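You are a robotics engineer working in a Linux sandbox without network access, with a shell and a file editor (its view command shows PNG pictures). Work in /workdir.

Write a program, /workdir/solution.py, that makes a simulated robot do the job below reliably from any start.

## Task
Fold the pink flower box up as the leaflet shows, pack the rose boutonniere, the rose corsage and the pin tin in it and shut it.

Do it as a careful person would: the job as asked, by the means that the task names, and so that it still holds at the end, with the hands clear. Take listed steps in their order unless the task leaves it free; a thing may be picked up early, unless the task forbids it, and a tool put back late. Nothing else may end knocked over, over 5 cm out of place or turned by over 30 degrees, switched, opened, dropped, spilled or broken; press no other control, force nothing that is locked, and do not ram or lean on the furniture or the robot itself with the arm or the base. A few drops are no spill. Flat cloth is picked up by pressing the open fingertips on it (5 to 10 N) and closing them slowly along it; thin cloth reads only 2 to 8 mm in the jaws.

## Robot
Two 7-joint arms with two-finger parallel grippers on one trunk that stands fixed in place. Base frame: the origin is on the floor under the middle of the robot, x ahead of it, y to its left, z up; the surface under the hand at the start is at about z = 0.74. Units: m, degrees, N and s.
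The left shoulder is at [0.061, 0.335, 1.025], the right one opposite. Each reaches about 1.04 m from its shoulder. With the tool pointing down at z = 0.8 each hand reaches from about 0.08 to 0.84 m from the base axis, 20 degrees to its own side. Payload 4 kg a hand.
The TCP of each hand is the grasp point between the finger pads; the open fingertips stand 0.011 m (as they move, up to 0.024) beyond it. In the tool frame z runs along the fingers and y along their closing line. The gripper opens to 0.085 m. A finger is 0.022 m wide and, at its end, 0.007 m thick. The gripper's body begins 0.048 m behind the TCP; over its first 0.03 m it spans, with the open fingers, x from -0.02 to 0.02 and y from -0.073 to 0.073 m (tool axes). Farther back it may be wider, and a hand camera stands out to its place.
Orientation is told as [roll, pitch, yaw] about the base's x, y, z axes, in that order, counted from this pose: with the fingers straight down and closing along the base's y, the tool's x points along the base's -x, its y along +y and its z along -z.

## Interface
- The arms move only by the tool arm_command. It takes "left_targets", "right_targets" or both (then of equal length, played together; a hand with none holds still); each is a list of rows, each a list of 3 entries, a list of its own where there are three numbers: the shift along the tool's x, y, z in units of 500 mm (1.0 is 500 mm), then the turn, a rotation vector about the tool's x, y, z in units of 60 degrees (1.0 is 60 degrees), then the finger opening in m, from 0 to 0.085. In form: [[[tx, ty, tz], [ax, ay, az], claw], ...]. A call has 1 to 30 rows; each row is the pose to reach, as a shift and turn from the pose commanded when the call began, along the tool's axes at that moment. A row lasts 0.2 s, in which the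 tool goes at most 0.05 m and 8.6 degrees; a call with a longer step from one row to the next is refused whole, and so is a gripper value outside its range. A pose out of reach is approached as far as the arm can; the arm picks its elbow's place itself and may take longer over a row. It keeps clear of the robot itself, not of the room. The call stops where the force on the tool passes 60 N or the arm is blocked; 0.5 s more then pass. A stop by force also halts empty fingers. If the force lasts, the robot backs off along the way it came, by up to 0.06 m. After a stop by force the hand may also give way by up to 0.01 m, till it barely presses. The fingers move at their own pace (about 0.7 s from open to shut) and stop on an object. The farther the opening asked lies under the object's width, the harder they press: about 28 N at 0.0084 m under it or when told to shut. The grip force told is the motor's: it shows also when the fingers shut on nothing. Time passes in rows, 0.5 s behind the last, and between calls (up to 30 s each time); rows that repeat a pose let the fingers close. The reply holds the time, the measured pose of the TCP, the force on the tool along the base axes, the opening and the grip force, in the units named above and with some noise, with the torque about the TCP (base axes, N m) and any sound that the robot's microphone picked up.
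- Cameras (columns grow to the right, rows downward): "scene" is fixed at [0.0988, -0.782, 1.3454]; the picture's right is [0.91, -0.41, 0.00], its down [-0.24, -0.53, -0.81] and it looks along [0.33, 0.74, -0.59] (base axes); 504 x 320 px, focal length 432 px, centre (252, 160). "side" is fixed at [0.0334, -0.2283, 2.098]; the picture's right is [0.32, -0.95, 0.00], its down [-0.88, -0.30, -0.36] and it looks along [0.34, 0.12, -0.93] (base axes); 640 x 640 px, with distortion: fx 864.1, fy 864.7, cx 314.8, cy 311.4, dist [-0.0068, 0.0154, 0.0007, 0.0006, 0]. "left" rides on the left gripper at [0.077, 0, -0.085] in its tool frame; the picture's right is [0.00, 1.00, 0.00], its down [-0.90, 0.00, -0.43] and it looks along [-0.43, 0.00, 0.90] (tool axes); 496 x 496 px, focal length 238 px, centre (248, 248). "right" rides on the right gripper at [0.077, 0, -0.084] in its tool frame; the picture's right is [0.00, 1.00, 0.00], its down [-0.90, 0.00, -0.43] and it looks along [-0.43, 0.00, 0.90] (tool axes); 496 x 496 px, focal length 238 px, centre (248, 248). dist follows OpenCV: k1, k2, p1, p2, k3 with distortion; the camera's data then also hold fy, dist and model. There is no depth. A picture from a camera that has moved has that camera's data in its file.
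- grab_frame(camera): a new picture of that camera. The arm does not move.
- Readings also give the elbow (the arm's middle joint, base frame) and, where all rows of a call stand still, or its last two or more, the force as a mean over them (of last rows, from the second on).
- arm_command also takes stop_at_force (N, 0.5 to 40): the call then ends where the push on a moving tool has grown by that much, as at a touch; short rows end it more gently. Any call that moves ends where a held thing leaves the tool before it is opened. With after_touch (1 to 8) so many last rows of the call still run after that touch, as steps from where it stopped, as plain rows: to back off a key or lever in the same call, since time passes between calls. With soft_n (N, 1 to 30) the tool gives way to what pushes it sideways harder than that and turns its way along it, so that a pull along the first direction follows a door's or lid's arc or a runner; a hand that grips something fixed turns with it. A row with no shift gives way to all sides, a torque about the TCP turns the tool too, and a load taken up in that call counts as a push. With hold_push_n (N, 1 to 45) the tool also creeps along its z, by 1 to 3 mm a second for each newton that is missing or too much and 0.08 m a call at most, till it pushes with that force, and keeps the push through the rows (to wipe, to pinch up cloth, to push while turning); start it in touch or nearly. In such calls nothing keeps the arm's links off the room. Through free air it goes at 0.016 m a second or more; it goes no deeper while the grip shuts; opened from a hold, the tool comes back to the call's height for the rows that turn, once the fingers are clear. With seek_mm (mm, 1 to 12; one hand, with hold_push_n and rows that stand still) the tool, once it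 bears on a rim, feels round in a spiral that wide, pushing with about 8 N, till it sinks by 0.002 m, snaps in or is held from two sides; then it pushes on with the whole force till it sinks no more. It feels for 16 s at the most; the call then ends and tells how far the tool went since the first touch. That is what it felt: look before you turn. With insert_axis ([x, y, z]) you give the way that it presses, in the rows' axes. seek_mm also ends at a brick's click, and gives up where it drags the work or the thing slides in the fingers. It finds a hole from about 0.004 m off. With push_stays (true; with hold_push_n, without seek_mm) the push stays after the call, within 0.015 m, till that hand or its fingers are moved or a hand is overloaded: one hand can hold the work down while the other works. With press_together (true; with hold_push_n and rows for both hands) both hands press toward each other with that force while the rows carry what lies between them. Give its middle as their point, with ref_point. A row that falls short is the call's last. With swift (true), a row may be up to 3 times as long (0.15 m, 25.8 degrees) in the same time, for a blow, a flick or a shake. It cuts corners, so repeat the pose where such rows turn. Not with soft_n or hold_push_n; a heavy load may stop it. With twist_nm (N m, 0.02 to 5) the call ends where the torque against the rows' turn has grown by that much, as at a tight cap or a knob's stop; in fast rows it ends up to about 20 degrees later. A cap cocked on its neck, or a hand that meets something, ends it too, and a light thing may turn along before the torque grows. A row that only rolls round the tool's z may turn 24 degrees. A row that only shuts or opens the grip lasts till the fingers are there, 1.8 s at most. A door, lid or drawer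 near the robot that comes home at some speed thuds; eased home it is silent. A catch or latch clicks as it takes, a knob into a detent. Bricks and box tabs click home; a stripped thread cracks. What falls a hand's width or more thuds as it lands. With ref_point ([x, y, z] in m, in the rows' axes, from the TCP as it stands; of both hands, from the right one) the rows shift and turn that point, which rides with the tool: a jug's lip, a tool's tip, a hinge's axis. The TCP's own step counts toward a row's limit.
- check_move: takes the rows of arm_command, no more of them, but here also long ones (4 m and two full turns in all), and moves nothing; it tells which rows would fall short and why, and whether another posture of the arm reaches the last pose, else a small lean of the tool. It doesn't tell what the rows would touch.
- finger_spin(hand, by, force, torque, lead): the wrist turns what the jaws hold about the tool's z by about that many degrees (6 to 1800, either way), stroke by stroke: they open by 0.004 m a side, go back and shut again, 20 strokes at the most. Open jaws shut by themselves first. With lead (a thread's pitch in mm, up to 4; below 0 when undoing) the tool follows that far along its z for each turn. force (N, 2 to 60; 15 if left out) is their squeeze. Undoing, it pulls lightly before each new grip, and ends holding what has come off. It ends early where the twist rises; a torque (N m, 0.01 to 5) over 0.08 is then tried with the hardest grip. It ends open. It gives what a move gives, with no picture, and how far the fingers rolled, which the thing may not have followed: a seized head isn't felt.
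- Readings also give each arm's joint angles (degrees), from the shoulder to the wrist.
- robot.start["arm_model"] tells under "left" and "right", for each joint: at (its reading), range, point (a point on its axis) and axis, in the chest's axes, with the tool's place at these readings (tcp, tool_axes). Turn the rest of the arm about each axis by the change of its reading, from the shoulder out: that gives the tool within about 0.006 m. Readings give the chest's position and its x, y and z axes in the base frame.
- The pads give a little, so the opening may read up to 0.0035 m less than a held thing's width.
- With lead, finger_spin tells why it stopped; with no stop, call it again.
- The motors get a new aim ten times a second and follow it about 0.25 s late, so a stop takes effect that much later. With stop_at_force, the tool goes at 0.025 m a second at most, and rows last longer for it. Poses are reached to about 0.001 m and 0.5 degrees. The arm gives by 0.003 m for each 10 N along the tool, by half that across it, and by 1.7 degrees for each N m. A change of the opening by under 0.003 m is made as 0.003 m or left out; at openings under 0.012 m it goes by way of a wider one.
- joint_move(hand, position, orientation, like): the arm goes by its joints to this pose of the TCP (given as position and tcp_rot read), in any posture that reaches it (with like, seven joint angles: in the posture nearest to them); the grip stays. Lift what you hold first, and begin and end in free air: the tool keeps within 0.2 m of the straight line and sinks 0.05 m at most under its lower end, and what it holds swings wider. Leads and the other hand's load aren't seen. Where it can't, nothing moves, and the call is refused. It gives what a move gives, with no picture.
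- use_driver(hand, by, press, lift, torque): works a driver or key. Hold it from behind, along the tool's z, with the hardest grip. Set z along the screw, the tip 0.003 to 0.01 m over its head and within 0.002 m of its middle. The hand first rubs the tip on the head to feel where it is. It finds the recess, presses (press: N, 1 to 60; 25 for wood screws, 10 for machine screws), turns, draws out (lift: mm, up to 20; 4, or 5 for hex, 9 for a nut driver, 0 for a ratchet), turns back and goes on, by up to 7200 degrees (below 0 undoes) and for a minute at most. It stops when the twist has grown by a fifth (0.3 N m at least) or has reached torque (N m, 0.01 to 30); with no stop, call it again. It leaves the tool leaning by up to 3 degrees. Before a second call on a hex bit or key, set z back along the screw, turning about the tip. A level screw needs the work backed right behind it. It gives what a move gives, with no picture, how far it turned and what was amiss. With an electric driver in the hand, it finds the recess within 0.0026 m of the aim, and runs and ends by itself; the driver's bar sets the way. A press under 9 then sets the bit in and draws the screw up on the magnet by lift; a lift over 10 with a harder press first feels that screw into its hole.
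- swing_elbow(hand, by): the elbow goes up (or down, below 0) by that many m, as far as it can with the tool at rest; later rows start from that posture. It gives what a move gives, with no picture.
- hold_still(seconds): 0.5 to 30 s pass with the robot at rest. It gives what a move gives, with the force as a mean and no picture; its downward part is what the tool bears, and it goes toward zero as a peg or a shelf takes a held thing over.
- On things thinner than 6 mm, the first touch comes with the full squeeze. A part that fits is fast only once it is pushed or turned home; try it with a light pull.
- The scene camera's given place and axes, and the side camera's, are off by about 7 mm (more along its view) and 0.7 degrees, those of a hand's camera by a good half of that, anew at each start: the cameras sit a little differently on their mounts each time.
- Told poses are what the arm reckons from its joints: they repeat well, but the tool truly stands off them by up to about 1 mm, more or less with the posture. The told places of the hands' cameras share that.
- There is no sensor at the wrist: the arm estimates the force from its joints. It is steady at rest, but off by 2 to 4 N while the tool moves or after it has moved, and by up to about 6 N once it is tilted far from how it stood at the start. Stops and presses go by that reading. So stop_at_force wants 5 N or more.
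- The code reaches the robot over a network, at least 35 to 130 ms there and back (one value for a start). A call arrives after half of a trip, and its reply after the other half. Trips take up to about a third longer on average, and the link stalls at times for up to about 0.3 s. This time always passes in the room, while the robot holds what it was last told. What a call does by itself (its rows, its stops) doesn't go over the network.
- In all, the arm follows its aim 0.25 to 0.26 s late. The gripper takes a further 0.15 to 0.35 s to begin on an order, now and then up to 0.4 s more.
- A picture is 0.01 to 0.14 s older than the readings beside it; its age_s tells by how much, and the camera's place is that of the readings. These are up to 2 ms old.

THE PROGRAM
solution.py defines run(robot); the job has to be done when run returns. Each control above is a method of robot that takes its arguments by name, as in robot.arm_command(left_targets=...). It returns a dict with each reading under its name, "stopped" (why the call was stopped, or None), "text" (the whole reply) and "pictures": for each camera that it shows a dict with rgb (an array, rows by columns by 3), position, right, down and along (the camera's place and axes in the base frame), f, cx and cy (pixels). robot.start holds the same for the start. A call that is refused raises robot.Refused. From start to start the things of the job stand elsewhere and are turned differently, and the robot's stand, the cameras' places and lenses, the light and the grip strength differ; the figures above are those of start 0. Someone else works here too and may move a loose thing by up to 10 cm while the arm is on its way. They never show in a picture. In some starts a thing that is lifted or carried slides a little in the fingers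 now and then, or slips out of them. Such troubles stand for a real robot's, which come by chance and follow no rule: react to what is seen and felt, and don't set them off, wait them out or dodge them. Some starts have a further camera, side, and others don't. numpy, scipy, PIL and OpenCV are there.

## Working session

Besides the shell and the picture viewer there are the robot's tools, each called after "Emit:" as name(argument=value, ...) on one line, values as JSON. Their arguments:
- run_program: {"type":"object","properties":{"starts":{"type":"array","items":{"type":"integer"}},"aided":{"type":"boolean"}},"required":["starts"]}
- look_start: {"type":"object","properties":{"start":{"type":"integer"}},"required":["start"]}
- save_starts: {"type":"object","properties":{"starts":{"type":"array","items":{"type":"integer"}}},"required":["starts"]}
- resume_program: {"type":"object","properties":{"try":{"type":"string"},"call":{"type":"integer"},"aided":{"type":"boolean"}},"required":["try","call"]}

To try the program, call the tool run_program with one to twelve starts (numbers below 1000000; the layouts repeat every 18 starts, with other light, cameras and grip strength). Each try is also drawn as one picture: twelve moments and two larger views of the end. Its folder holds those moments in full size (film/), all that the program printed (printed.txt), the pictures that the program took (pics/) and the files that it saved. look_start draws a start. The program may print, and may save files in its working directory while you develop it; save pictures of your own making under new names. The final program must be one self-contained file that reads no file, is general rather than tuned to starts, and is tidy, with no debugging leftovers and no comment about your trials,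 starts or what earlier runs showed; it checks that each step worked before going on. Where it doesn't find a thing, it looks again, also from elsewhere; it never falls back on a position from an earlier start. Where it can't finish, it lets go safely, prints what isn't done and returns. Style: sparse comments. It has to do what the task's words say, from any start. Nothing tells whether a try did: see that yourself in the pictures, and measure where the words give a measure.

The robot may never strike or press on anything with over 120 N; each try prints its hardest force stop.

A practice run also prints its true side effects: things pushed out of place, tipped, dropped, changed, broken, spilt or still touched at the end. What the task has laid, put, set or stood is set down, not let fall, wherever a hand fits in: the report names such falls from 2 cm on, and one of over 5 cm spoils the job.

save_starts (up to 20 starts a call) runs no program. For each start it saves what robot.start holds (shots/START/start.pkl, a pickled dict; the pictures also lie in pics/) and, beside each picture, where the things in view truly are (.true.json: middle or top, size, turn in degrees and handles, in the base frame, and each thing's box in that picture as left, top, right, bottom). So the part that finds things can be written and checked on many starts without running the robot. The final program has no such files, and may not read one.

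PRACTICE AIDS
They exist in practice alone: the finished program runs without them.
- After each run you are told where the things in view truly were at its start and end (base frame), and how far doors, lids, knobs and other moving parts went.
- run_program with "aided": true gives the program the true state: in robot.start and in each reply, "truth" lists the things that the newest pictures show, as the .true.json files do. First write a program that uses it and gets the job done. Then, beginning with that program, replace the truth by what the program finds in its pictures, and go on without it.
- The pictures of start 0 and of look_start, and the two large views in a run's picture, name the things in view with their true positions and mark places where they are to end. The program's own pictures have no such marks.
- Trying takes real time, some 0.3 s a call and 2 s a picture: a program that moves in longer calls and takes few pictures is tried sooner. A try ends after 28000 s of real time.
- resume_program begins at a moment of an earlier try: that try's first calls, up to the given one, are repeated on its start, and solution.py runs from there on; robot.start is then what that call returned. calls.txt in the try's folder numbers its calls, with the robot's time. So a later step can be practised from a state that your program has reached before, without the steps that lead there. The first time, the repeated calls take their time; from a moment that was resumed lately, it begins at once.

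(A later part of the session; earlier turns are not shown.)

Emit:
run_program(starts=[216,217,218,219,220,224,226,230,231,232,239,241], aided=false)

```text
start 216: the program ran to its end; ended at 917 s after 542 calls; force stops 0; side effects: none; picture: runs/078_start216/film.png
truly, at the start (base frame, m): pink flower box middle [0.463, -0.114, 0.741], turned -14.0 degrees; rose boutonniere middle [0.449, -0.391, 0.753], turned 7.0 degrees; pink flower box inside top [0.464, -0.113, 0.743], turned -14.0 degrees; rose corsage middle [0.588, 0.284, 0.755], turned 21.0 degrees; pin tin middle [0.357, -0.377, 0.75], turned -62.0 degrees; pink flower box left back ear middle [0.377, 0.018, 0.741], turned to 0.0 degrees (shut 90.0, open 0.0); pink flower box left side middle [0.351, -0.086, 0.741], turned to -0.0 degrees (shut 90.0, open 0.0); pink flower box back wall middle [0.49, -0.007, 0.741], turned to -0.0 degrees (shut 90.0, open 0.0); pink flower box left lid wing middle [0.414, 0.124, 0.741], turned to 0.0 degrees (shut 90.0, open 0.0); pink flower box lid middle [0.515, 0.096, 0.741], turned to 0.0 degrees (shut 90.0, open 0.0); pink flower box inner wall middle [0.421, -0.284, 0.741], turned to -0.0 degrees (shut 90.0, open 0.0); pink flower box wall top middle [0.429, -0.253, 0.741], turned to -0.0 degrees (shut 90.0, open 0.0); pink flower box right front ear middle [0.55, -0.246, 0.741], turned to -0.0 degrees (shut 90.0, open 0.0); pink flower box left front ear middle [0.325, -0.191, 0.741], turned to -0.0 degrees (shut 90.0, open 0.0); pink flower box front wall middle [0.437, -0.222, 0.741], turned to -0.0 degrees (shut 90.0, open 0.0); pink flower box right back ear middle [0.601, -0.037, 0.741], turned to 0.0 degrees (shut 90.0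, open 0.0)
truly, at the end (base frame, m): pink flower box middle [0.446, -0.06, 0.741], turned -1.0 degrees; rose boutonniere middle [0.463, -0.059, 0.756], turned -1.0 degrees; pink flower box inside top [0.446, -0.058, 0.743], turned -1.0 degrees; rose corsage middle [0.442, -0.101, 0.758], turned 3.0 degrees; pin tin middle [0.445, -0.011, 0.753], turned 88.0 degrees; pink flower box wall top middle [0.445, -0.138, 0.8], turned to 81.9 degrees (shut 90.0, open 0.0); pink flower box front wall middle [0.445, -0.142, 0.771], turned to 89.6 degrees (shut 90.0, open 0.0); pink flower box lid flap middle [0.445, -0.13, 0.776], turned to 88.0 degrees (shut 90.0, open 0.0); pink flower box back wall middle [0.447, 0.023, 0.771], turned to 87.8 degrees (shut 90.0, open 0.0); pink flower box left front ear middle [0.387, -0.137, 0.771], turned to 89.6 degrees (shut 90.0, open 0.0); pink flower box inner wall middle [0.445, -0.134, 0.772], turned to 97.4 degrees (shut 90.0, open 0.0); pink flower box left back ear middle [0.39, 0.02, 0.771], turned to 89.5 degrees (shut 90.0, open 0.0); pink flower box right front ear middle [0.502, -0.139, 0.771], turned to 89.6 degrees (shut 90.0, open 0.0); pink flower box right back ear middle [0.505, 0.018, 0.771], turned to 89.5 degrees (shut 90.0, open 0.0); pink flower box lid middle [0.446, -0.053, 0.8], turned to 91.8 degrees (shut 90.0, open 0.0)
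truly, parts that move: pink flower box left back ear turns from 90 (shut) to 0 (open) degrees: 0 at the start, -74.4 to 144.1 on the way, 89.5 at the end; pink flower box left side turns from 90 (shut) to 0 (open) degrees: -0 at the start, -0 to 159.9 on the way, 89.4 at the end; pink flower box back wall turns from 90 (shut) to 0 (open) degrees: -0 at the start, -0 to 90.4 on the way, 87.8 at the end; pink flower box left lid wing turns from 90 (shut) to 0 (open) degrees: 0 at the start, 0 to 156.7 on the way, 92.1 at the end; pink flower box lid turns from 90 (shut) to 0 (open) degrees: 0 at the start, -0.4 to 91.8 on the way, 91.8 at the end; pink flower box inner wall turns from 90 (shut) to 0 (open) degrees: -0 at the start, -0 to 109.4 on the way, 97.4 at the end; pink flower box wall top turns from 90 (shut) to 0 (open) degrees: -0 at the start, -0 to 98.1 on the way, 81.9 at the end; pink flower box right front ear turns from 90 (shut) to 0 (open) degrees: -0 at the start, -70 to 144.2 on the way, 89.6 at the end
#441    items
#477    items
#516    items
#542    items
#542 The box is folded, packed and shut.

start 217: the program ran to its end; ended at 951 s after 558 calls; force stops 0; side effects: none; picture: runs/078_start217/film.png
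truly, at the start (base frame, m): pink flower box middle [0.556, 0.029, 0.741], turned -14.0 degrees; rose boutonniere middle [0.534, -0.244, 0.753], turned -16.0 degrees; pink flower box inside top [0.557, 0.031, 0.743], turned -14.0 degrees; rose corsage middle [0.67, 0.513, 0.755], turned -107.0 degrees; pin tin middle [0.437, -0.273, 0.75], turned -149.0 degrees; pink flower box left lid wing middle [0.509, 0.268, 0.741], turned to 0.0 degrees (shut 90.0, open 0.0); pink flower box left back ear middle [0.471, 0.162, 0.741], turned to 0.0 degrees (shut 90.0, open 0.0); pink flower box inner wall middle [0.514, -0.141, 0.741], turned to -0.0 degrees (shut 90.0, open 0.0); pink flower box lid middle [0.609, 0.239, 0.741], turned to 0.0 degrees (shut 90.0, open 0.0); pink flower box wall top middle [0.521, -0.11, 0.741], turned to -0.0 degrees (shut 90.0, open 0.0); pink flower box front wall middle [0.529, -0.078, 0.741], turned to -0.0 degrees (shut 90.0, open 0.0); pink flower box lid flap middle [0.634, 0.337, 0.741], turned to 0.0 degrees (shut 90.0, open 0.0); pink flower box back wall middle [0.583, 0.137, 0.741], turned to -0.0 degrees (shut 90.0, open 0.0); pink flower box right front ear middle [0.642, -0.103, 0.741], turned to -0.0 degrees (shut 90.0, open 0.0); pink flower box left front ear middle [0.418, -0.047, 0.741], turned to -0.0 degrees (shut 90.0, open 0.0); pink flower box left side middle [0.444, 0.058, 0.741], turned to -0.0 degrees (shut 90.0, open 0.0)
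truly, at the end (base frame, m): pink flower box middle [0.467, -0.002, 0.741], turned -1.0 degrees; rose boutonniere middle [0.485, -0.001, 0.756], turned -1.0 degrees; pink flower box inside top [0.467, 0.0, 0.743], turned -1.0 degrees; pin tin middle [0.469, 0.048, 0.753], turned -29.0 degrees; pink flower box wall top middle [0.465, -0.08, 0.8], turned to 81.6 degrees (shut 90.0, open 0.0); pink flower box left back ear middle [0.412, 0.078, 0.771], turned to 89.5 degrees (shut 90.0, open 0.0); pink flower box front wall middle [0.465, -0.083, 0.771], turned to 89.6 degrees (shut 90.0, open 0.0); pink flower box back wall middle [0.469, 0.081, 0.771], turned to 87.8 degrees (shut 90.0, open 0.0); pink flower box left front ear middle [0.408, -0.079, 0.771], turned to 89.6 degrees (shut 90.0, open 0.0); pink flower box lid flap middle [0.466, -0.072, 0.776], turned to 88.0 degrees (shut 90.0, open 0.0); pink flower box inner wall middle [0.465, -0.076, 0.772], turned to 97.6 degrees (shut 90.0, open 0.0); pink flower box right front ear middle [0.523, -0.081, 0.771], turned to 89.6 degrees (shut 90.0, open 0.0); pink flower box right back ear middle [0.526, 0.075, 0.771], turned to 89.5 degrees (shut 90.0, open 0.0); pink flower box lid middle [0.467, 0.005, 0.8], turned to 91.8 degrees (shut 90.0, open 0.0)
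truly, parts that move: pink flower box left lid wing turns from 90 (shut) to 0 (open) degrees: 0 at the start, 0 to 155.4 on the way, 91.3 at the end; pink flower box left back ear turns from 90 (shut) to 0 (open) degrees: 0 at the start, -73.2 to 145.2 on the way, 89.5 at the end; pink flower box inner wall turns from 90 (shut) to 0 (open) degrees: -0 at the start, -0.7 to 109.5 on the way, 97.6 at the end; pink flower box lid turns from 90 (shut) to 0 (open) degrees: 0 at the start, -0.4 to 91.8 on the way, 91.8 at the end; pink flower box wall top turns from 90 (shut) to 0 (open) degrees: -0 at the start, -0 to 98.4 on the way, 81.6 at the end; pink flower box front wall turns from 90 (shut) to 0 (open) degrees: -0 at the start, -0.1 to 90.5 on the way, 89.6 at the end; pink flower box lid flap turns from 90 (shut) to 0 (open) degrees: 0 at the start, 0 to 113.7 on the way, 88 at the end; pink flower box back wall turns from 90 (shut) to 0 (open) degrees: -0 at the start, -0.1 to 90.4 on the way, 87.8 at the end
#462    items
#498    items
#533    items
#558    items
#558 The box is folded, packed and shut.

start 218: the program ran to its end; ended at 931 s after 548 calls; force stops 0; side effects: none; picture: runs/078_start218/film.png
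truly, at the start (base frame, m): pink flower box middle [0.525, 0.008, 0.741], turned -142.0 degrees; rose boutonniere middle [0.529, -0.336, 0.753], turned 21.0 degrees; pink flower box inside top [0.526, 0.006, 0.743], turned -142.0 degrees; rose corsage middle [0.582, 0.376, 0.755], turned -154.0 degrees; pin tin middle [0.44, -0.34, 0.75], turned 4.0 degrees; pink flower box left front ear middle [0.55, 0.163, 0.741], turned to -0.0 degrees (shut 90.0, open 0.0); pink flower box front wall middle [0.457, 0.095, 0.741], turned to -0.0 degrees (shut 90.0, open 0.0); pink flower box wall top middle [0.437, 0.121, 0.741], turned to -0.0 degrees (shut 90.0, open 0.0); pink flower box inner wall middle [0.417, 0.146, 0.741], turned to -0.0 degrees (shut 90.0, open 0.0); pink flower box left side middle [0.616, 0.079, 0.741], turned to -0.0 degrees (shut 90.0, open 0.0); pink flower box right front ear middle [0.367, 0.022, 0.741], turned to -0.0 degrees (shut 90.0, open 0.0); pink flower box right lid wing middle [0.577, -0.23, 0.741], turned to 0.0 degrees (shut 90.0, open 0.0); pink flower box left back ear middle [0.682, -0.006, 0.741], turned to 0.0 degrees (shut 90.0, open 0.0); pink flower box right back ear middle [0.5, -0.148, 0.741], turned to 0.0 degrees (shut 90.0, open 0.0); pink flower box right side middle [0.433, -0.063, 0.741], turned to -0.0 degrees (shut 90.0, open 0.0); pink flower box back wall middle [0.593, -0.08, 0.741], turned to -0.0 degrees (shut 90.0, open 0.0)
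truly, at the end (base frame, m): pink flower box middle [0.457, 0.086, 0.741], turned -178.0 degrees; rose boutonniere middle [0.474, 0.086, 0.756], turned 2.0 degrees; pink flower box inside top [0.457, 0.084, 0.743], turned -178.0 degrees; rose corsage middle [0.456, 0.125, 0.758], turned -173.0 degrees; pin tin middle [0.459, 0.042, 0.753], turned 124.0 degrees; pink flower box wall top middle [0.454, 0.165, 0.8], turned to 81.8 degrees (shut 90.0, open 0.0); pink flower box front wall middle [0.454, 0.168, 0.771], turned to 89.6 degrees (shut 90.0, open 0.0); pink flower box lid flap middle [0.455, 0.156, 0.776], turned to 88.0 degrees (shut 90.0, open 0.0); pink flower box right front ear middle [0.397, 0.162, 0.771], turned to 89.6 degrees (shut 90.0, open 0.0); pink flower box inner wall middle [0.455, 0.161, 0.772], turned to 97.4 degrees (shut 90.0, open 0.0); pink flower box right back ear middle [0.403, 0.006, 0.771], turned to 89.5 degrees (shut 90.0, open 0.0); pink flower box back wall middle [0.46, 0.003, 0.771], turned to 87.8 degrees (shut 90.0, open 0.0); pink flower box left front ear middle [0.512, 0.167, 0.771], turned to 89.6 degrees (shut 90.0, open 0.0); pink flower box left back ear middle [0.518, 0.01, 0.771], turned to 89.5 degrees (shut 90.0, open 0.0)
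truly, parts that move: pink flower box left front ear turns from 90 (shut) to 0 (open) degrees: -0 at the start, -69 to 144.1 on the way, 89.6 at the end; pink flower box front wall turns from 90 (shut) to 0 (open) degrees: -0 at the start, -0 to 90.5 on the way, 89.6 at the end; pink flower box wall top turns from 90 (shut) to 0 (open) degrees: -0 at the start, -0 to 98.2 on the way, 81.8 at the end; pink flower box inner wall turns from 90 (shut) to 0 (open) degrees: -0 at the start, -0 to 108.9 on the way, 97.4 at the end; pink flower box left side turns from 90 (shut) to 0 (open) degrees: -0 at the start, -0 to 158.2 on the way, 89.4 at the end; pink flower box right front ear turns from 90 (shut) to 0 (open) degrees: -0 at the start, -75 to 145.4 on the way, 89.6 at the end; pink flower box right lid wing turns from 90 (shut) to 0 (open) degrees: 0 at the start, 0 to 155.6 on the way, 91.6 at the end; pink flower box left back ear turns from 90 (shut) to 0 (open) degrees: 0 at the start, -69 to 144.2 on the way, 89.5 at the end
#451    items
#488    items
#523    items
#548    items
#548 The box is folded, packed and shut.

start 219: the program ran to its end; ended at 923 s after 548 calls; force stops 0; side effects: none; picture: runs/078_start219/film.png
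truly, at the start (base frame, m): pink flower box middle [0.612, -0.086, 0.741], turned 3.0 degrees; rose boutonniere middle [0.614, -0.345, 0.753], turned 2.0 degrees; pink flower box inside top [0.612, -0.084, 0.743], turned 3.0 degrees; rose corsage middle [0.554, 0.343, 0.755], turned -42.0 degrees; pin tin middle [0.463, -0.372, 0.75], turned -98.0 degrees; pink flower box inner wall middle [0.622, -0.261, 0.741], turned to -0.0 degrees (shut 90.0, open 0.0); pink flower box wall top middle [0.62, -0.229, 0.741], turned to -0.0 degrees (shut 90.0, open 0.0); pink flower box left front ear middle [0.503, -0.2, 0.741], turned to -0.0 degrees (shut 90.0, open 0.0); pink flower box front wall middle [0.619, -0.197, 0.741], turned to -0.0 degrees (shut 90.0, open 0.0); pink flower box left side middle [0.497, -0.092, 0.741], turned to -0.0 degrees (shut 90.0, open 0.0); pink flower box right front ear middle [0.734, -0.187, 0.741], turned to -0.0 degrees (shut 90.0, open 0.0); pink flower box left lid wing middle [0.496, 0.127, 0.741], turned to 0.0 degrees (shut 90.0, open 0.0); pink flower box left back ear middle [0.491, 0.015, 0.741], turned to 0.0 degrees (shut 90.0, open 0.0); pink flower box right side middle [0.728, -0.079, 0.741], turned to -0.0 degrees (shut 90.0, open 0.0); pink flower box lid middle [0.6, 0.13, 0.741], turned to 0.0 degrees (shut 90.0, open 0.0); pink flower box lid flap middle [0.595, 0.231, 0.741], turned to 0.0 degrees (shut 90.0, open 0.0)
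truly, at the end (base frame, m): pink flower box middle [0.455, -0.059, 0.741], turned -2.0 degrees; rose boutonniere middle [0.473, -0.057, 0.756], turned -2.0 degrees; pink flower box inside top [0.455, -0.057, 0.743], turned -2.0 degrees; rose corsage middle [0.454, -0.096, 0.758], turned -178.0 degrees; pin tin middle [0.458, -0.011, 0.753], turned 23.0 degrees; pink flower box wall top middle [0.453, -0.138, 0.8], turned to 81.7 degrees (shut 90.0, open 0.0); pink flower box front wall middle [0.453, -0.141, 0.771], turned to 89.6 degrees (shut 90.0, open 0.0); pink flower box lid flap middle [0.453, -0.129, 0.776], turned to 88.0 degrees (shut 90.0, open 0.0); pink flower box left front ear middle [0.396, -0.136, 0.771], turned to 89.6 degrees (shut 90.0, open 0.0); pink flower box back wall middle [0.458, 0.024, 0.771], turned to 87.8 degrees (shut 90.0, open 0.0); pink flower box left back ear middle [0.4, 0.021, 0.771], turned to 89.5 degrees (shut 90.0, open 0.0); pink flower box inner wall middle [0.453, -0.134, 0.772], turned to 97.5 degrees (shut 90.0, open 0.0); pink flower box right front ear middle [0.51, -0.139, 0.771], turned to 89.6 degrees (shut 90.0, open 0.0); pink flower box right back ear middle [0.515, 0.018, 0.771], turned to 89.5 degrees (shut 90.0, open 0.0)
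truly, parts that move: pink flower box inner wall turns from 90 (shut) to 0 (open) degrees: -0 at the start, -0 to 109 on the way, 97.5 at the end; pink flower box wall top turns from 90 (shut) to 0 (open) degrees: -0 at the start, -0 to 97.7 on the way, 81.7 at the end; pink flower box left front ear turns from 90 (shut) to 0 (open) degrees: -0 at the start, -74.2 to 142.6 on the way, 89.6 at the end; pink flower box front wall turns from 90 (shut) to 0 (open) degrees: -0 at the start, -0 to 90.4 on the way, 89.6 at the end; pink flower box left side turns from 90 (shut) to 0 (open) degrees: -0 at the start, -0 to 159.8 on the way, 89.4 at the end; pink flower box right front ear turns from 90 (shut) to 0 (open) degrees: -0 at the start, -68.1 to 142.8 on the way, 89.6 at the end; pink flower box left lid wing turns from 90 (shut) to 0 (open) degrees: 0 at the start, 0 to 155.9 on the way, 91.7 at the end; pink flower box left back ear turns from 90 (shut) to 0 (open) degrees: 0 at the start, -74.2 to 145.3 on the way, 89.5 at the end
#453    items
#488    items
#523    items
#548    items
#548 The box is folded, packed and shut.

start 220: the program ran to its end; ended at 1083 s after 632 calls; force stops 0; side effects: corsage broken; picture: runs/078_start220/film.png
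truly, at the start (base frame, m): pink flower box middle [0.4, -0.045, 0.741], turned -1.0 degrees; rose boutonniere middle [0.478, -0.348, 0.753], turned 6.0 degrees; pink flower box inside top [0.4, -0.044, 0.743], turned -1.0 degrees; rose corsage middle [0.573, 0.391, 0.755], turned 154.0 degrees; pin tin middle [0.27, -0.434, 0.75], turned -97.0 degrees; flower box leaflet middle [0.719, 0.076, 0.873], turned -93.0 degrees; pink flower box right front ear middle [0.513, -0.156, 0.741], turned to -0.0 degrees (shut 90.0, open 0.0); pink flower box inner wall middle [0.396, -0.22, 0.741], turned to -0.0 degrees (shut 90.0, open 0.0); pink flower box right back ear middle [0.518, 0.059, 0.741], turned to 0.0 degrees (shut 90.0, open 0.0); pink flower box wall top middle [0.397, -0.188, 0.741], turned to -0.0 degrees (shut 90.0, open 0.0); pink flower box right side middle [0.516, -0.048, 0.741], turned to -0.0 degrees (shut 90.0, open 0.0); pink flower box right lid wing middle [0.51, 0.172, 0.741], turned to 0.0 degrees (shut 90.0, open 0.0); pink flower box back wall middle [0.403, 0.065, 0.741], turned to -0.0 degrees (shut 90.0, open 0.0); pink flower box front wall middle [0.397, -0.156, 0.741], turned to -0.0 degrees (shut 90.0, open 0.0); pink flower box lid middle [0.406, 0.171, 0.741], turned to 0.0 degrees (shut 90.0, open 0.0); pink flower box left back ear middle [0.288, 0.065, 0.741], turned to 0.0 degrees (shut 90.0, open 0.0)
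truly, at the end (base frame, m): pink flower box middle [0.399, -0.007, 0.741], turned -6.0 degrees; rose boutonniere middle [0.418, -0.008, 0.756], turned -5.0 degrees; pink flower box inside top [0.4, -0.005, 0.743], turned -6.0 degrees; rose corsage middle [0.395, -0.047, 0.758], turned -1.0 degrees; pin tin middle [0.404, 0.045, 0.753], turned 22.0 degrees; pink flower box wall top middle [0.392, -0.085, 0.8], turned to 81.6 degrees (shut 90.0, open 0.0); pink flower box right front ear middle [0.449, -0.091, 0.771], turned to 89.6 degrees (shut 90.0, open 0.0); pink flower box front wall middle [0.391, -0.088, 0.771], turned to 89.6 degrees (shut 90.0, open 0.0); pink flower box back wall middle [0.407, 0.075, 0.771], turned to 87.8 degrees (shut 90.0, open 0.0); pink flower box lid flap middle [0.393, -0.077, 0.776], turned to 88.0 degrees (shut 90.0, open 0.0); pink flower box inner wall middle [0.392, -0.081, 0.772], turned to 97.6 degrees (shut 90.0, open 0.0); pink flower box left back ear middle [0.35, 0.077, 0.771], turned to 89.5 degrees (shut 90.0, open 0.0); pink flower box right back ear middle [0.464, 0.066, 0.771], turned to 89.5 degrees (shut 90.0, open 0.0); pink flower box left front ear middle [0.335, -0.079, 0.771], turned to 89.6 degrees (shut 90.0, open 0.0); pink flower box lid middle [0.4, 0.0, 0.8], turned to 91.8 degrees (shut 90.0, open 0.0)
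truly, parts that move: pink flower box right front ear turns from 90 (shut) to 0 (open) degrees: -0 at the start, -69.5 to 144.5 on the way, 89.6 at the end; pink flower box inner wall turns from 90 (shut) to 0 (open) degrees: -0 at the start, -0 to 108.5 on the way, 97.6 at the end; pink flower box right back ear turns from 90 (shut) to 0 (open) degrees: 0 at the start, -69.4 to 143.7 on the way, 89.5 at the end; pink flower box wall top turns from 90 (shut) to 0 (open) degrees: -0 at the start, -0 to 97.5 on the way, 81.6 at the end; pink flower box right side turns from 90 (shut) to 0 (open) degrees: -0 at the start, -0 to 158.3 on the way, 89.3 at the end; pink flower box right lid wing turns from 90 (shut) to 0 (open) degrees: 0 at the start, 0 to 155.5 on the way, 91.4 at the end; pink flower box back wall turns from 90 (shut) to 0 (open) degrees: -0 at the start, -0.1 to 90.4 on the way, 87.8 at the end; pink flower box front wall turns from 90 (shut) to 0 (open) degrees: -0 at the start, -0 to 90.5 on the way, 89.6 at the end
#441    items
#463 Trouble in packing the rose corsage: the rose corsage isn't rightly in the jaws
#492 Trouble in packing the rose corsage: the rose corsage isn't rightly in the jaws
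#522 Trouble in packing the rose corsage: the rose corsage isn't rightly in the jaws
#568    items
#607    items
#632    items
#632 The box is folded, packed and shut.

start 224: the program ran to its end; ended at 907 s after 532 calls; force stops 0; side effects: none; picture: runs/078_start224/film.png
truly, at the start (base frame, m): pink flower box middle [0.411, -0.052, 0.741], turned 0.0 degrees; rose boutonniere middle [0.519, -0.305, 0.753], turned 22.0 degrees; pink flower box inside top [0.411, -0.05, 0.743], turned 0.0 degrees; rose corsage middle [0.341, 0.386, 0.755], turned -78.0 degrees; pin tin middle [0.298, -0.32, 0.75], turned -146.0 degrees; pink flower box back wall middle [0.41, 0.059, 0.741], turned to -0.0 degrees (shut 90.0, open 0.0); pink flower box right back ear middle [0.526, 0.057, 0.741], turned to 0.0 degrees (shut 90.0, open 0.0); pink flower box lid middle [0.409, 0.165, 0.741], turned to 0.0 degrees (shut 90.0, open 0.0); pink flower box right lid wing middle [0.514, 0.169, 0.741], turned to 0.0 degrees (shut 90.0, open 0.0); flower box leaflet middle [0.691, 0.012, 0.873], turned -81.0 degrees; pink flower box right side middle [0.527, -0.051, 0.741], turned to -0.0 degrees (shut 90.0, open 0.0); pink flower box inner wall middle [0.412, -0.227, 0.741], turned to -0.0 degrees (shut 90.0, open 0.0); pink flower box left back ear middle [0.295, 0.055, 0.741], turned to 0.0 degrees (shut 90.0, open 0.0); pink flower box left lid wing middle [0.305, 0.167, 0.741], turned to 0.0 degrees (shut 90.0, open 0.0); pink flower box wall top middle [0.412, -0.195, 0.741], turned to -0.0 degrees (shut 90.0, open 0.0); pink flower box lid flap middle [0.409, 0.265, 0.741], turned to 0.0 degrees (shut 90.0, open 0.0)
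truly, at the end (base frame, m): pink flower box middle [0.394, -0.04, 0.741], turned 4.0 degrees; rose boutonniere middle [0.41, -0.038, 0.756], turned 4.0 degrees; pink flower box inside top [0.394, -0.038, 0.743], turned 4.0 degrees; rose corsage middle [0.398, -0.079, 0.758], turned -171.0 degrees; pin tin middle [0.391, 0.011, 0.753], turned -25.0 degrees; pink flower box wall top middle [0.4, -0.118, 0.8], turned to 81.4 degrees (shut 90.0, open 0.0); pink flower box front wall middle [0.4, -0.122, 0.771], turned to 89.6 degrees (shut 90.0, open 0.0); pink flower box right back ear middle [0.445, 0.043, 0.771], turned to 89.5 degrees (shut 90.0, open 0.0); pink flower box lid flap middle [0.399, -0.11, 0.776], turned to 88.0 degrees (shut 90.0, open 0.0); pink flower box back wall middle [0.388, 0.042, 0.771], turned to 87.8 degrees (shut 90.0, open 0.0); pink flower box inner wall middle [0.399, -0.114, 0.772], turned to 97.8 degrees (shut 90.0, open 0.0); pink flower box right front ear middle [0.457, -0.114, 0.771], turned to 89.6 degrees (shut 90.0, open 0.0); pink flower box left front ear middle [0.343, -0.122, 0.771], turned to 89.6 degrees (shut 90.0, open 0.0); pink flower box left back ear middle [0.331, 0.034, 0.771], turned to 89.5 degrees (shut 90.0, open 0.0); pink flower box lid middle [0.393, -0.033, 0.8], turned to 91.8 degrees (shut 90.0, open 0.0)
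truly, parts that move: pink flower box back wall turns from 90 (shut) to 0 (open) degrees: -0 at the start, -0 to 90.4 on the way, 87.8 at the end; pink flower box right back ear turns from 90 (shut) to 0 (open) degrees: 0 at the start, -69.8 to 145.7 on the way, 89.5 at the end; pink flower box lid turns from 90 (shut) to 0 (open) degrees: 0 at the start, -0.4 to 91.8 on the way, 91.8 at the end; pink flower box right lid wing turns from 90 (shut) to 0 (open) degrees: 0 at the start, 0 to 155.2 on the way, 91.4 at the end; pink flower box right side turns from 90 (shut) to 0 (open) degrees: -0 at the start, -0 to 158.5 on the way, 89.6 at the end; pink flower box inner wall turns from 90 (shut) to 0 (open) degrees: -0 at the start, -0 to 108.9 on the way, 97.8 at the end; pink flower box left back ear turns from 90 (shut) to 0 (open) degrees: 0 at the start, -75 to 145.5 on the way, 89.5 at the end; pink flower box left lid wing turns from 90 (shut) to 0 (open) degrees: 0 at the start, 0 to 156.6 on the way, 92.2 at the end
#429    items
#468    items
#507    items
#532    items
#532 The box is folded, packed and shut.

start 226: the program ran to its end; ended at 976 s after 562 calls; force stops 0; side effects: none; picture: runs/078_start226/film.png
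truly, at the start (base frame, m): pink flower box middle [0.511, -0.169, 0.741], turned -22.0 degrees; rose boutonniere middle [0.711, -0.424, 0.753], turned 2.0 degrees; pink flower box inside top [0.512, -0.168, 0.743], turned -22.0 degrees; rose corsage middle [0.557, 0.231, 0.755], turned 80.0 degrees; pin tin middle [0.562, -0.546, 0.75], turned -27.0 degrees; pink flower box inner wall middle [0.447, -0.332, 0.741], turned to -0.0 degrees (shut 90.0, open 0.0); pink flower box wall top middle [0.458, -0.302, 0.741], turned to -0.0 degrees (shut 90.0, open 0.0); pink flower box front wall middle [0.47, -0.272, 0.741], turned to -0.0 degrees (shut 90.0, open 0.0); pink flower box left back ear middle [0.443, -0.027, 0.741], turned to 0.0 degrees (shut 90.0, open 0.0); pink flower box right front ear middle [0.579, -0.312, 0.741], turned to -0.0 degrees (shut 90.0, open 0.0); pink flower box left lid wing middle [0.494, 0.074, 0.741], turned to 0.0 degrees (shut 90.0, open 0.0); pink flower box left front ear middle [0.364, -0.227, 0.741], turned to -0.0 degrees (shut 90.0, open 0.0); pink flower box left side middle [0.403, -0.127, 0.741], turned to -0.0 degrees (shut 90.0, open 0.0); pink flower box back wall middle [0.552, -0.066, 0.741], turned to -0.0 degrees (shut 90.0, open 0.0); pink flower box right side middle [0.619, -0.212, 0.741], turned to -0.0 degrees (shut 90.0, open 0.0); pink flower box lid middle [0.59, 0.032, 0.741], turned to 0.0 degrees (shut 90.0, open 0.0)
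truly, at the end (base frame, m): pink flower box middle [0.459, -0.115, 0.741], turned 6.0 degrees; rose boutonniere middle [0.477, -0.112, 0.756], turned 6.0 degrees; pink flower box inside top [0.459, -0.114, 0.743], turned 6.0 degrees; rose corsage middle [0.462, -0.158, 0.758], turned 10.0 degrees; pink flower box wall top middle [0.466, -0.194, 0.8], turned to 81.4 degrees (shut 90.0, open 0.0); pink flower box left front ear middle [0.409, -0.199, 0.771], turned to 89.6 degrees (shut 90.0, open 0.0); pink flower box front wall middle [0.467, -0.197, 0.771], turned to 89.6 degrees (shut 90.0, open 0.0); pink flower box lid flap middle [0.466, -0.185, 0.776], turned to 88.0 degrees (shut 90.0, open 0.0); pink flower box inner wall middle [0.466, -0.19, 0.772], turned to 97.8 degrees (shut 90.0, open 0.0); pink flower box right front ear middle [0.524, -0.188, 0.771], turned to 89.6 degrees (shut 90.0, open 0.0); pink flower box lid middle [0.458, -0.108, 0.8], turned to 91.8 degrees (shut 90.0, open 0.0); pink flower box back wall middle [0.451, -0.033, 0.771], turned to 87.8 degrees (shut 90.0, open 0.0); pink flower box left lid wing middle [0.378, -0.12, 0.778], turned to 92.1 degrees (shut 90.0, open 0.0); pink flower box left side middle [0.372, -0.124, 0.771], turned to 89.4 degrees (shut 90.0, open 0.0); pink flower box left back ear middle [0.394, -0.043, 0.771], turned to 89.5 degrees (shut 90.0, open 0.0)
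truly, parts that move: pink flower box inner wall turns from 90 (shut) to 0 (open) degrees: -0 at the start, -0 to 109.7 on the way, 97.8 at the end; pink flower box wall top turns from 90 (shut) to 0 (open) degrees: -0 at the start, -0 to 98.3 on the way, 81.4 at the end; pink flower box front wall turns from 90 (shut) to 0 (open) degrees: -0 at the start, -0 to 90.5 on the way, 89.6 at the end; pink flower box left back ear turns from 90 (shut) to 0 (open) degrees: 0 at the start, -74.1 to 144.6 on the way, 89.5 at the end; pink flower box right front ear turns from 90 (shut) to 0 (open) degrees: -0 at the start, -68.9 to 144.3 on the way, 89.6 at the end; pink flower box left lid wing turns from 90 (shut) to 0 (open) degrees: 0 at the start, -0.1 to 156.4 on the way, 92.1 at the end; pink flower box left front ear turns from 90 (shut) to 0 (open) degrees: -0 at the start, -74.1 to 145 on the way, 89.6 at the end; pink flower box left side turns from 90 (shut) to 0 (open) degrees: -0 at the start, -0 to 159.8 on the way, 89.4 at the end
#465    items
#501    items
#536    items
#562    items
#562 The box is folded, packed and shut.

start 230: the program ran to its end; ended at 935 s after 541 calls; force stops 0; side effects: none; picture: runs/078_start230/film.png
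truly, at the start (base frame, m): pink flower box middle [0.579, -0.064, 0.741], turned 23.0 degrees; rose boutonniere middle [0.45, -0.332, 0.753], turned -33.0 degrees; pink flower box inside top [0.578, -0.063, 0.743], turned 23.0 degrees; rose corsage middle [0.554, 0.435, 0.755], turned 76.0 degrees; pin tin middle [0.627, -0.435, 0.75], turned -116.0 degrees; pink flower box left front ear middle [0.515, -0.209, 0.741], turned to -0.0 degrees (shut 90.0, open 0.0); pink flower box inner wall middle [0.648, -0.225, 0.741], turned to -0.0 degrees (shut 90.0, open 0.0); pink flower box wall top middle [0.635, -0.196, 0.741], turned to -0.0 degrees (shut 90.0, open 0.0); pink flower box left lid wing middle [0.395, 0.096, 0.741], turned to 0.0 degrees (shut 90.0, open 0.0); pink flower box front wall middle [0.623, -0.166, 0.741], turned to -0.0 degrees (shut 90.0, open 0.0); pink flower box lid middle [0.493, 0.134, 0.741], turned to 0.0 degrees (shut 90.0, open 0.0); pink flower box back wall middle [0.534, 0.037, 0.741], turned to -0.0 degrees (shut 90.0, open 0.0); pink flower box left back ear middle [0.43, -0.011, 0.741], turned to 0.0 degrees (shut 90.0, open 0.0); pink flower box lid flap middle [0.452, 0.227, 0.741], turned to 0.0 degrees (shut 90.0, open 0.0); pink flower box left side middle [0.472, -0.11, 0.741], turned to -0.0 degrees (shut 90.0, open 0.0); pink flower box right lid wing middle [0.587, 0.179, 0.741], turned to 0.0 degrees (shut 90.0, open 0.0)
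truly, at the end (base frame, m): pink flower box middle [0.452, -0.062, 0.741], turned -1.0 degrees; rose boutonniere middle [0.469, -0.06, 0.756], turned -1.0 degrees; pink flower box inside top [0.452, -0.06, 0.743], turned -1.0 degrees; rose corsage middle [0.449, -0.101, 0.758], turned 3.0 degrees; pink flower box wall top middle [0.451, -0.14, 0.8], turned to 81.5 degrees (shut 90.0, open 0.0); pink flower box front wall middle [0.45, -0.143, 0.771], turned to 89.6 degrees (shut 90.0, open 0.0); pink flower box lid flap middle [0.451, -0.132, 0.776], turned to 88.0 degrees (shut 90.0, open 0.0); pink flower box left front ear middle [0.393, -0.139, 0.771], turned to 89.6 degrees (shut 90.0, open 0.0); pink flower box inner wall middle [0.451, -0.136, 0.772], turned to 97.8 degrees (shut 90.0, open 0.0); pink flower box back wall middle [0.454, 0.021, 0.771], turned to 87.8 degrees (shut 90.0, open 0.0); pink flower box left back ear middle [0.397, 0.018, 0.771], turned to 89.5 degrees (shut 90.0, open 0.0); pink flower box right front ear middle [0.508, -0.141, 0.771], turned to 89.6 degrees (shut 90.0, open 0.0); pink flower box right back ear middle [0.511, 0.016, 0.771], turned to 89.5 degrees (shut 90.0, open 0.0)
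truly, parts that move: pink flower box left front ear turns from 90 (shut) to 0 (open) degrees: -0 at the start, -74.6 to 143.9 on the way, 89.6 at the end; pink flower box inner wall turns from 90 (shut) to 0 (open) degrees: -0 at the start, -0 to 109.5 on the way, 97.8 at the end; pink flower box wall top turns from 90 (shut) to 0 (open) degrees: -0 at the start, -0 to 98.2 on the way, 81.5 at the end; pink flower box left lid wing turns from 90 (shut) to 0 (open) degrees: 0 at the start, 0 to 156.3 on the way, 91.8 at the end; pink flower box front wall turns from 90 (shut) to 0 (open) degrees: -0 at the start, -0 to 90.5 on the way, 89.6 at the end; pink flower box lid turns from 90 (shut) to 0 (open) degrees: 0 at the start, -0.3 to 91.8 on the way, 91.8 at the end; pink flower box back wall turns from 90 (shut) to 0 (open) degrees: -0 at the start, -0.1 to 90.4 on the way, 87.8 at the end; pink flower box left back ear turns from 90 (shut) to 0 (open) degrees: 0 at the start, -74.5 to 146.1 on the way, 89.5 at the end
#444    items
#479    items
#515    items
#541    items
#541 The box is folded, packed and shut.

start 231: the program ran to its end; ended at 928 s after 544 calls; force stops 0; side effects: none; picture: runs/078_start231/film.png
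truly, at the start (base frame, m): pink flower box middle [0.567, -0.056, 0.741], turned 18.0 degrees; rose boutonniere middle [0.558, -0.303, 0.753], turned -5.0 degrees; pink flower box inside top [0.567, -0.054, 0.743], turned 18.0 degrees; rose corsage middle [0.78, 0.219, 0.755], turned 145.0 degrees; pin tin middle [0.452, -0.349, 0.75], turned 57.0 degrees; pink flower box lid middle [0.499, 0.15, 0.741], turned to 0.0 degrees (shut 90.0, open 0.0); pink flower box back wall middle [0.532, 0.049, 0.741], turned to -0.0 degrees (shut 90.0, open 0.0); pink flower box right lid wing middle [0.598, 0.185, 0.741], turned to 0.0 degrees (shut 90.0, open 0.0); pink flower box right back ear middle [0.643, 0.082, 0.741], turned to 0.0 degrees (shut 90.0, open 0.0); pink flower box lid flap middle [0.468, 0.245, 0.741], turned to 0.0 degrees (shut 90.0, open 0.0); pink flower box left lid wing middle [0.399, 0.12, 0.741], turned to 0.0 degrees (shut 90.0, open 0.0); pink flower box left back ear middle [0.424, 0.01, 0.741], turned to 0.0 degrees (shut 90.0, open 0.0); pink flower box right side middle [0.677, -0.02, 0.741], turned to -0.0 degrees (shut 90.0, open 0.0); pink flower box left front ear middle [0.491, -0.194, 0.741], turned to -0.0 degrees (shut 90.0, open 0.0); pink flower box left side middle [0.457, -0.092, 0.741], turned to -0.0 degrees (shut 90.0, open 0.0); pink flower box inner wall middle [0.622, -0.222, 0.741], turned to -0.0 degrees (shut 90.0, open 0.0)
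truly, at the end (base frame, m): pink flower box middle [0.458, -0.063, 0.741], turned -1.0 degrees; rose boutonniere middle [0.475, -0.065, 0.756], turned -2.0 degrees; pink flower box inside top [0.458, -0.062, 0.743], turned -1.0 degrees; rose corsage middle [0.455, -0.103, 0.758], turned 4.0 degrees; pin tin middle [0.459, -0.014, 0.753], turned 177.0 degrees; pink flower box wall top middle [0.456, -0.142, 0.8], turned to 81.4 degrees (shut 90.0, open 0.0); pink flower box front wall middle [0.456, -0.145, 0.771], turned to 89.6 degrees (shut 90.0, open 0.0); pink flower box back wall middle [0.46, 0.019, 0.771], turned to 87.8 degrees (shut 90.0, open 0.0); pink flower box left back ear middle [0.403, 0.017, 0.771], turned to 89.5 degrees (shut 90.0, open 0.0); pink flower box left front ear middle [0.399, -0.14, 0.771], turned to 89.6 degrees (shut 90.0, open 0.0); pink flower box lid flap middle [0.456, -0.134, 0.776], turned to 88.0 degrees (shut 90.0, open 0.0); pink flower box inner wall middle [0.456, -0.138, 0.772], turned to 97.9 degrees (shut 90.0, open 0.0); pink flower box right front ear middle [0.513, -0.143, 0.771], turned to 89.6 degrees (shut 90.0, open 0.0); pink flower box right back ear middle [0.517, 0.014, 0.771], turned to 89.5 degrees (shut 90.0, open 0.0); pink flower box lid middle [0.458, -0.056, 0.8], turned to 91.8 degrees (shut 90.0, open 0.0)
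truly, parts that move: pink flower box lid turns from 90 (shut) to 0 (open) degrees: 0 at the start, -0.3 to 91.8 on the way, 91.8 at the end; pink flower box back wall turns from 90 (shut) to 0 (open) degrees: -0 at the start, -0 to 90.4 on the way, 87.8 at the end; pink flower box right lid wing turns from 90 (shut) to 0 (open) degrees: 0 at the start, 0 to 156.5 on the way, 91.9 at the end; pink flower box right back ear turns from 90 (shut) to 0 (open) degrees: 0 at the start, -68 to 143.9 on the way, 89.5 at the end; pink flower box lid flap turns from 90 (shut) to 0 (open) degrees: 0 at the start, 0 to 115.1 on the way, 88 at the end; pink flower box left lid wing turns from 90 (shut) to 0 (open) degrees: 0 at the start, 0 to 154.3 on the way, 90.8 at the end; pink flower box left back ear turns from 90 (shut) to 0 (open) degrees: 0 at the start, -74 to 146 on the way, 89.5 at the end; pink flower box right side turns from 90 (shut) to 0 (open) degrees: -0 at the start, -0 to 157.9 on the way, 89.4 at the end
#447    items
#483    items
#518    items
#544    items
#544 The box is folded, packed and shut.

start 232: the program ran to its end; ended at 1031 s after 593 calls; force stops 0; side effects: none; picture: runs/078_start232/film.png
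truly, at the start (base frame, m): pink flower box middle [0.527, 0.234, 0.741], turned 153.0 degrees; rose boutonniere middle [0.594, -0.198, 0.753], turned 19.0 degrees; pink flower box inside top [0.527, 0.232, 0.743], turned 153.0 degrees; rose corsage middle [0.446, 0.52, 0.755], turned -28.0 degrees; pin tin middle [0.499, -0.212, 0.75], turned 31.0 degrees; pink flower box right side middle [0.424, 0.286, 0.741], turned to -0.0 degrees (shut 90.0, open 0.0); pink flower box left lid wing middle [0.521, -0.01, 0.741], turned to 0.0 degrees (shut 90.0, open 0.0); pink flower box right front ear middle [0.473, 0.382, 0.741], turned to -0.0 degrees (shut 90.0, open 0.0); pink flower box lid flap middle [0.384, -0.049, 0.741], turned to 0.0 degrees (shut 90.0, open 0.0); pink flower box front wall middle [0.577, 0.333, 0.741], turned to -0.0 degrees (shut 90.0, open 0.0); pink flower box right back ear middle [0.376, 0.19, 0.741], turned to 0.0 degrees (shut 90.0, open 0.0); pink flower box back wall middle [0.477, 0.135, 0.741], turned to -0.0 degrees (shut 90.0, open 0.0); pink flower box wall top middle [0.592, 0.361, 0.741], turned to -0.0 degrees (shut 90.0, open 0.0); pink flower box lid middle [0.43, 0.041, 0.741], turned to 0.0 degrees (shut 90.0, open 0.0); pink flower box inner wall middle [0.606, 0.39, 0.741], turned to -0.0 degrees (shut 90.0, open 0.0); pink flower box left side middle [0.631, 0.181, 0.741], turned to -0.0 degrees (shut 90.0, open 0.0)
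truly, at the end (base frame, m): pink flower box middle [0.458, 0.147, 0.741], turned 168.0 degrees; rose boutonniere middle [0.473, 0.14, 0.756], turned -12.0 degrees; pink flower box inside top [0.457, 0.145, 0.743], turned 168.0 degrees; rose corsage middle [0.467, 0.183, 0.758], turned 172.0 degrees; pin tin middle [0.447, 0.1, 0.753], turned 152.0 degrees; pink flower box wall top middle [0.474, 0.223, 0.8], turned to 81.6 degrees (shut 90.0, open 0.0); pink flower box right front ear middle [0.418, 0.236, 0.771], turned to 89.6 degrees (shut 90.0, open 0.0); pink flower box front wall middle [0.475, 0.227, 0.771], turned to 89.6 degrees (shut 90.0, open 0.0); pink flower box lid flap middle [0.473, 0.215, 0.776], turned to 88.0 degrees (shut 90.0, open 0.0); pink flower box inner wall middle [0.474, 0.22, 0.772], turned to 97.6 degrees (shut 90.0, open 0.0); pink flower box left front ear middle [0.531, 0.211, 0.771], turned to 89.6 degrees (shut 90.0, open 0.0); pink flower box lid middle [0.456, 0.14, 0.8], turned to 91.8 degrees (shut 90.0, open 0.0); pink flower box right lid wing middle [0.378, 0.161, 0.778], turned to 92.4 degrees (shut 90.0, open 0.0); pink flower box right side middle [0.373, 0.166, 0.771], turned to 89.3 degrees (shut 90.0, open 0.0)
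truly, parts that move: pink flower box right side turns from 90 (shut) to 0 (open) degrees: -0 at the start, -0 to 159.8 on the way, 89.3 at the end; pink flower box left lid wing turns from 90 (shut) to 0 (open) degrees: 0 at the start, 0 to 156.6 on the way, 92 at the end; pink flower box right front ear turns from 90 (shut) to 0 (open) degrees: -0 at the start, -74.1 to 142.3 on the way, 89.6 at the end; pink flower box lid flap turns from 90 (shut) to 0 (open) degrees: 0 at the start, 0 to 118 on the way, 88 at the end; pink flower box front wall turns from 90 (shut) to 0 (open) degrees: -0 at the start, -0 to 90.5 on the way, 89.6 at the end; pink flower box right back ear turns from 90 (shut) to 0 (open) degrees: 0 at the start, -74 to 143.3 on the way, 89.5 at the end; pink flower box back wall turns from 90 (shut) to 0 (open) degrees: -0 at the start, -0.1 to 90.4 on the way, 87.8 at the end; pink flower box wall top turns from 90 (shut) to 0 (open) degrees: -0 at the start, -0 to 98.1 on the way, 81.6 at the end
#272 Trouble in folding a lid wing: the card hasn't stayed as it was folded
#495    items
#531    items
#567    items
#593    items
#593 The box is folded, packed and shut.

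start 239: the program ran to its end; ended at 996 s after 569 calls; force stops 0; side effects: none; picture: runs/078_start239/film.png
truly, at the start (base frame, m): pink flower box middle [0.374, 0.155, 0.741], turned -166.0 degrees; rose boutonniere middle [0.636, -0.195, 0.753], turned -22.0 degrees; pink flower box inside top [0.374, 0.154, 0.743], turned -166.0 degrees; rose corsage middle [0.452, 0.417, 0.755], turned 20.0 degrees; pin tin middle [0.405, -0.307, 0.75], turned -27.0 degrees; pink flower box left front ear middle [0.46, 0.288, 0.741], turned to -0.0 degrees (shut 90.0, open 0.0); pink flower box lid flap middle [0.451, -0.152, 0.741], turned to 0.0 degrees (shut 90.0, open 0.0); pink flower box lid middle [0.426, -0.055, 0.741], turned to 0.0 degrees (shut 90.0, open 0.0); pink flower box front wall middle [0.347, 0.263, 0.741], turned to -0.0 degrees (shut 90.0, open 0.0); pink flower box wall top middle [0.339, 0.294, 0.741], turned to -0.0 degrees (shut 90.0, open 0.0); pink flower box left side middle [0.486, 0.183, 0.741], turned to -0.0 degrees (shut 90.0, open 0.0); pink flower box inner wall middle [0.331, 0.325, 0.741], turned to -0.0 degrees (shut 90.0, open 0.0); pink flower box right lid wing middle [0.326, -0.083, 0.741], turned to 0.0 degrees (shut 90.0, open 0.0); pink flower box left lid wing middle [0.528, -0.033, 0.741], turned to 0.0 degrees (shut 90.0, open 0.0); pink flower box back wall middle [0.401, 0.048, 0.741], turned to -0.0 degrees (shut 90.0, open 0.0); flower box leaflet middle [0.75, 0.205, 0.873], turned -102.0 degrees
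truly, at the end (base frame, m): pink flower box middle [0.4, 0.095, 0.741], turned 170.0 degrees; rose boutonniere middle [0.419, 0.09, 0.756], turned -10.0 degrees; pink flower box inside top [0.4, 0.093, 0.743], turned 170.0 degrees; rose corsage middle [0.407, 0.135, 0.758], turned 177.0 degrees; pin tin middle [0.392, 0.051, 0.753], turned 93.0 degrees; pink flower box wall top middle [0.414, 0.172, 0.8], turned to 81.4 degrees (shut 90.0, open 0.0); pink flower box front wall middle [0.415, 0.175, 0.771], turned to 89.6 degrees (shut 90.0, open 0.0); pink flower box right front ear middle [0.358, 0.182, 0.771], turned to 89.6 degrees (shut 90.0, open 0.0); pink flower box lid flap middle [0.413, 0.164, 0.776], turned to 88.0 degrees (shut 90.0, open 0.0); pink flower box inner wall middle [0.414, 0.168, 0.772], turned to 97.8 degrees (shut 90.0, open 0.0); pink flower box left front ear middle [0.471, 0.162, 0.771], turned to 89.6 degrees (shut 90.0, open 0.0); pink flower box left back ear middle [0.443, 0.007, 0.771], turned to 89.5 degrees (shut 90.0, open 0.0); pink flower box back wall middle [0.385, 0.013, 0.771], turned to 87.8 degrees (shut 90.0, open 0.0); pink flower box lid middle [0.399, 0.088, 0.8], turned to 91.8 degrees (shut 90.0, open 0.0); pink flower box right back ear middle [0.33, 0.028, 0.771], turned to 89.5 degrees (shut 90.0, open 0.0)
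truly, parts that move: pink flower box left front ear turns from 90 (shut) to 0 (open) degrees: -0 at the start, -70.3 to 142.6 on the way, 89.6 at the end; pink flower box lid flap turns from 90 (shut) to 0 (open) degrees: 0 at the start, 0 to 115.4 on the way, 88 at the end; pink flower box lid turns from 90 (shut) to 0 (open) degrees: 0 at the start, -0.3 to 91.8 on the way, 91.8 at the end; pink flower box front wall turns from 90 (shut) to 0 (open) degrees: -0 at the start, -0 to 90.5 on the way, 89.6 at the end; pink flower box wall top turns from 90 (shut) to 0 (open) degrees: -0 at the start, -0 to 98 on the way, 81.4 at the end; pink flower box left side turns from 90 (shut) to 0 (open) degrees: -0 at the start, -0 to 158.6 on the way, 89.3 at the end; pink flower box inner wall turns from 90 (shut) to 0 (open) degrees: -0 at the start, -0 to 108.7 on the way, 97.8 at the end; pink flower box right lid wing turns from 90 (shut) to 0 (open) degrees: 0 at the start, 0 to 156.7 on the way, 92.3 at the end
#442    items
#455 Trouble in packing the rose corsage: the rose corsage has been moved
#503    items
#543    items
#569    items
#569 The box is folded, packed and shut.

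start 241: the program ran to its end; ended at 902 s after 533 calls; force stops 0; side effects: none; picture: runs/078_start241/film.png
truly, at the start (base frame, m): pink flower box middle [0.395, -0.09, 0.741], turned -32.0 degrees; rose boutonniere middle [0.52, -0.277, 0.753], turned -27.0 degrees; pink flower box inside top [0.396, -0.089, 0.743], turned -32.0 degrees; rose corsage middle [0.495, 0.359, 0.755], turned 99.0 degrees; pin tin middle [0.37, -0.368, 0.75], turned -1.0 degrees; pink flower box right front ear middle [0.435, -0.243, 0.741], turned to -0.0 degrees (shut 90.0, open 0.0); pink flower box lid middle [0.509, 0.093, 0.741], turned to 0.0 degrees (shut 90.0, open 0.0); pink flower box left lid wing middle [0.423, 0.151, 0.741], turned to 0.0 degrees (shut 90.0, open 0.0); pink flower box back wall middle [0.453, 0.004, 0.741], turned to -0.0 degrees (shut 90.0, open 0.0); pink flower box left back ear middle [0.354, 0.062, 0.741], turned to 0.0 degrees (shut 90.0, open 0.0); pink flower box lid flap middle [0.563, 0.178, 0.741], turned to 0.0 degrees (shut 90.0, open 0.0); pink flower box wall top middle [0.319, -0.212, 0.741], turned to -0.0 degrees (shut 90.0, open 0.0); pink flower box inner wall middle [0.302, -0.239, 0.741], turned to -0.0 degrees (shut 90.0, open 0.0); pink flower box right lid wing middle [0.6, 0.04, 0.741], turned to 0.0 degrees (shut 90.0, open 0.0); pink flower box right side middle [0.493, -0.152, 0.741], turned to -0.0 degrees (shut 90.0, open 0.0); pink flower box front wall middle [0.336, -0.184, 0.741], turned to -0.0 degrees (shut 90.0, open 0.0)
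truly, at the end (base frame, m): pink flower box middle [0.419, -0.048, 0.741], turned -2.0 degrees; rose boutonniere middle [0.435, -0.047, 0.756], turned -2.0 degrees; pink flower box inside top [0.419, -0.046, 0.743], turned -2.0 degrees; rose corsage middle [0.416, -0.09, 0.758], turned 2.0 degrees; pin tin middle [0.421, 0.0, 0.753], turned 116.0 degrees; pink flower box wall top middle [0.415, -0.126, 0.8], turned to 81.8 degrees (shut 90.0, open 0.0); pink flower box front wall middle [0.415, -0.129, 0.771], turned to 89.6 degrees (shut 90.0, open 0.0); pink flower box back wall middle [0.422, 0.035, 0.771], turned to 87.8 degrees (shut 90.0, open 0.0); pink flower box lid flap middle [0.416, -0.118, 0.776], turned to 88.0 degrees (shut 90.0, open 0.0); pink flower box inner wall middle [0.416, -0.122, 0.772], turned to 97.4 degrees (shut 90.0, open 0.0); pink flower box right front ear middle [0.473, -0.128, 0.771], turned to 89.6 degrees (shut 90.0, open 0.0); pink flower box left back ear middle [0.365, 0.033, 0.771], turned to 89.5 degrees (shut 90.0, open 0.0); pink flower box left front ear middle [0.358, -0.124, 0.771], turned to 89.6 degrees (shut 90.0, open 0.0); pink flower box right back ear middle [0.479, 0.029, 0.771], turned to 89.5 degrees (shut 90.0, open 0.0); pink flower box lid middle [0.419, -0.04, 0.8], turned to 91.8 degrees (shut 90.0, open 0.0)
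truly, parts that move: pink flower box right front ear turns from 90 (shut) to 0 (open) degrees: -0 at the start, -69.8 to 145.6 on the way, 89.6 at the end; pink flower box lid turns from 90 (shut) to 0 (open) degrees: 0 at the start, -0.4 to 91.8 on the way, 91.8 at the end; pink flower box left lid wing turns from 90 (shut) to 0 (open) degrees: 0 at the start, 0 to 156.6 on the way, 92.1 at the end; pink flower box back wall turns from 90 (shut) to 0 (open) degrees: -0 at the start, -0.1 to 90.4 on the way, 87.8 at the end; pink flower box left back ear turns from 90 (shut) to 0 (open) degrees: 0 at the start, -74.3 to 145.4 on the way, 89.5 at the end; pink flower box lid flap turns from 90 (shut) to 0 (open) degrees: 0 at the start, 0 to 114.9 on the way, 88 at the end; pink flower box wall top turns from 90 (shut) to 0 (open) degrees: -0 at the start, -0 to 98.1 on the way, 81.8 at the end; pink flower box inner wall turns from 90 (shut) to 0 (open) degrees: -0 at the start, -0 to 109.6 on the way, 97.4 at the end
#432    items
#468    items
#507    items
#533    items
#533 The box is folded, packed and shut.
```

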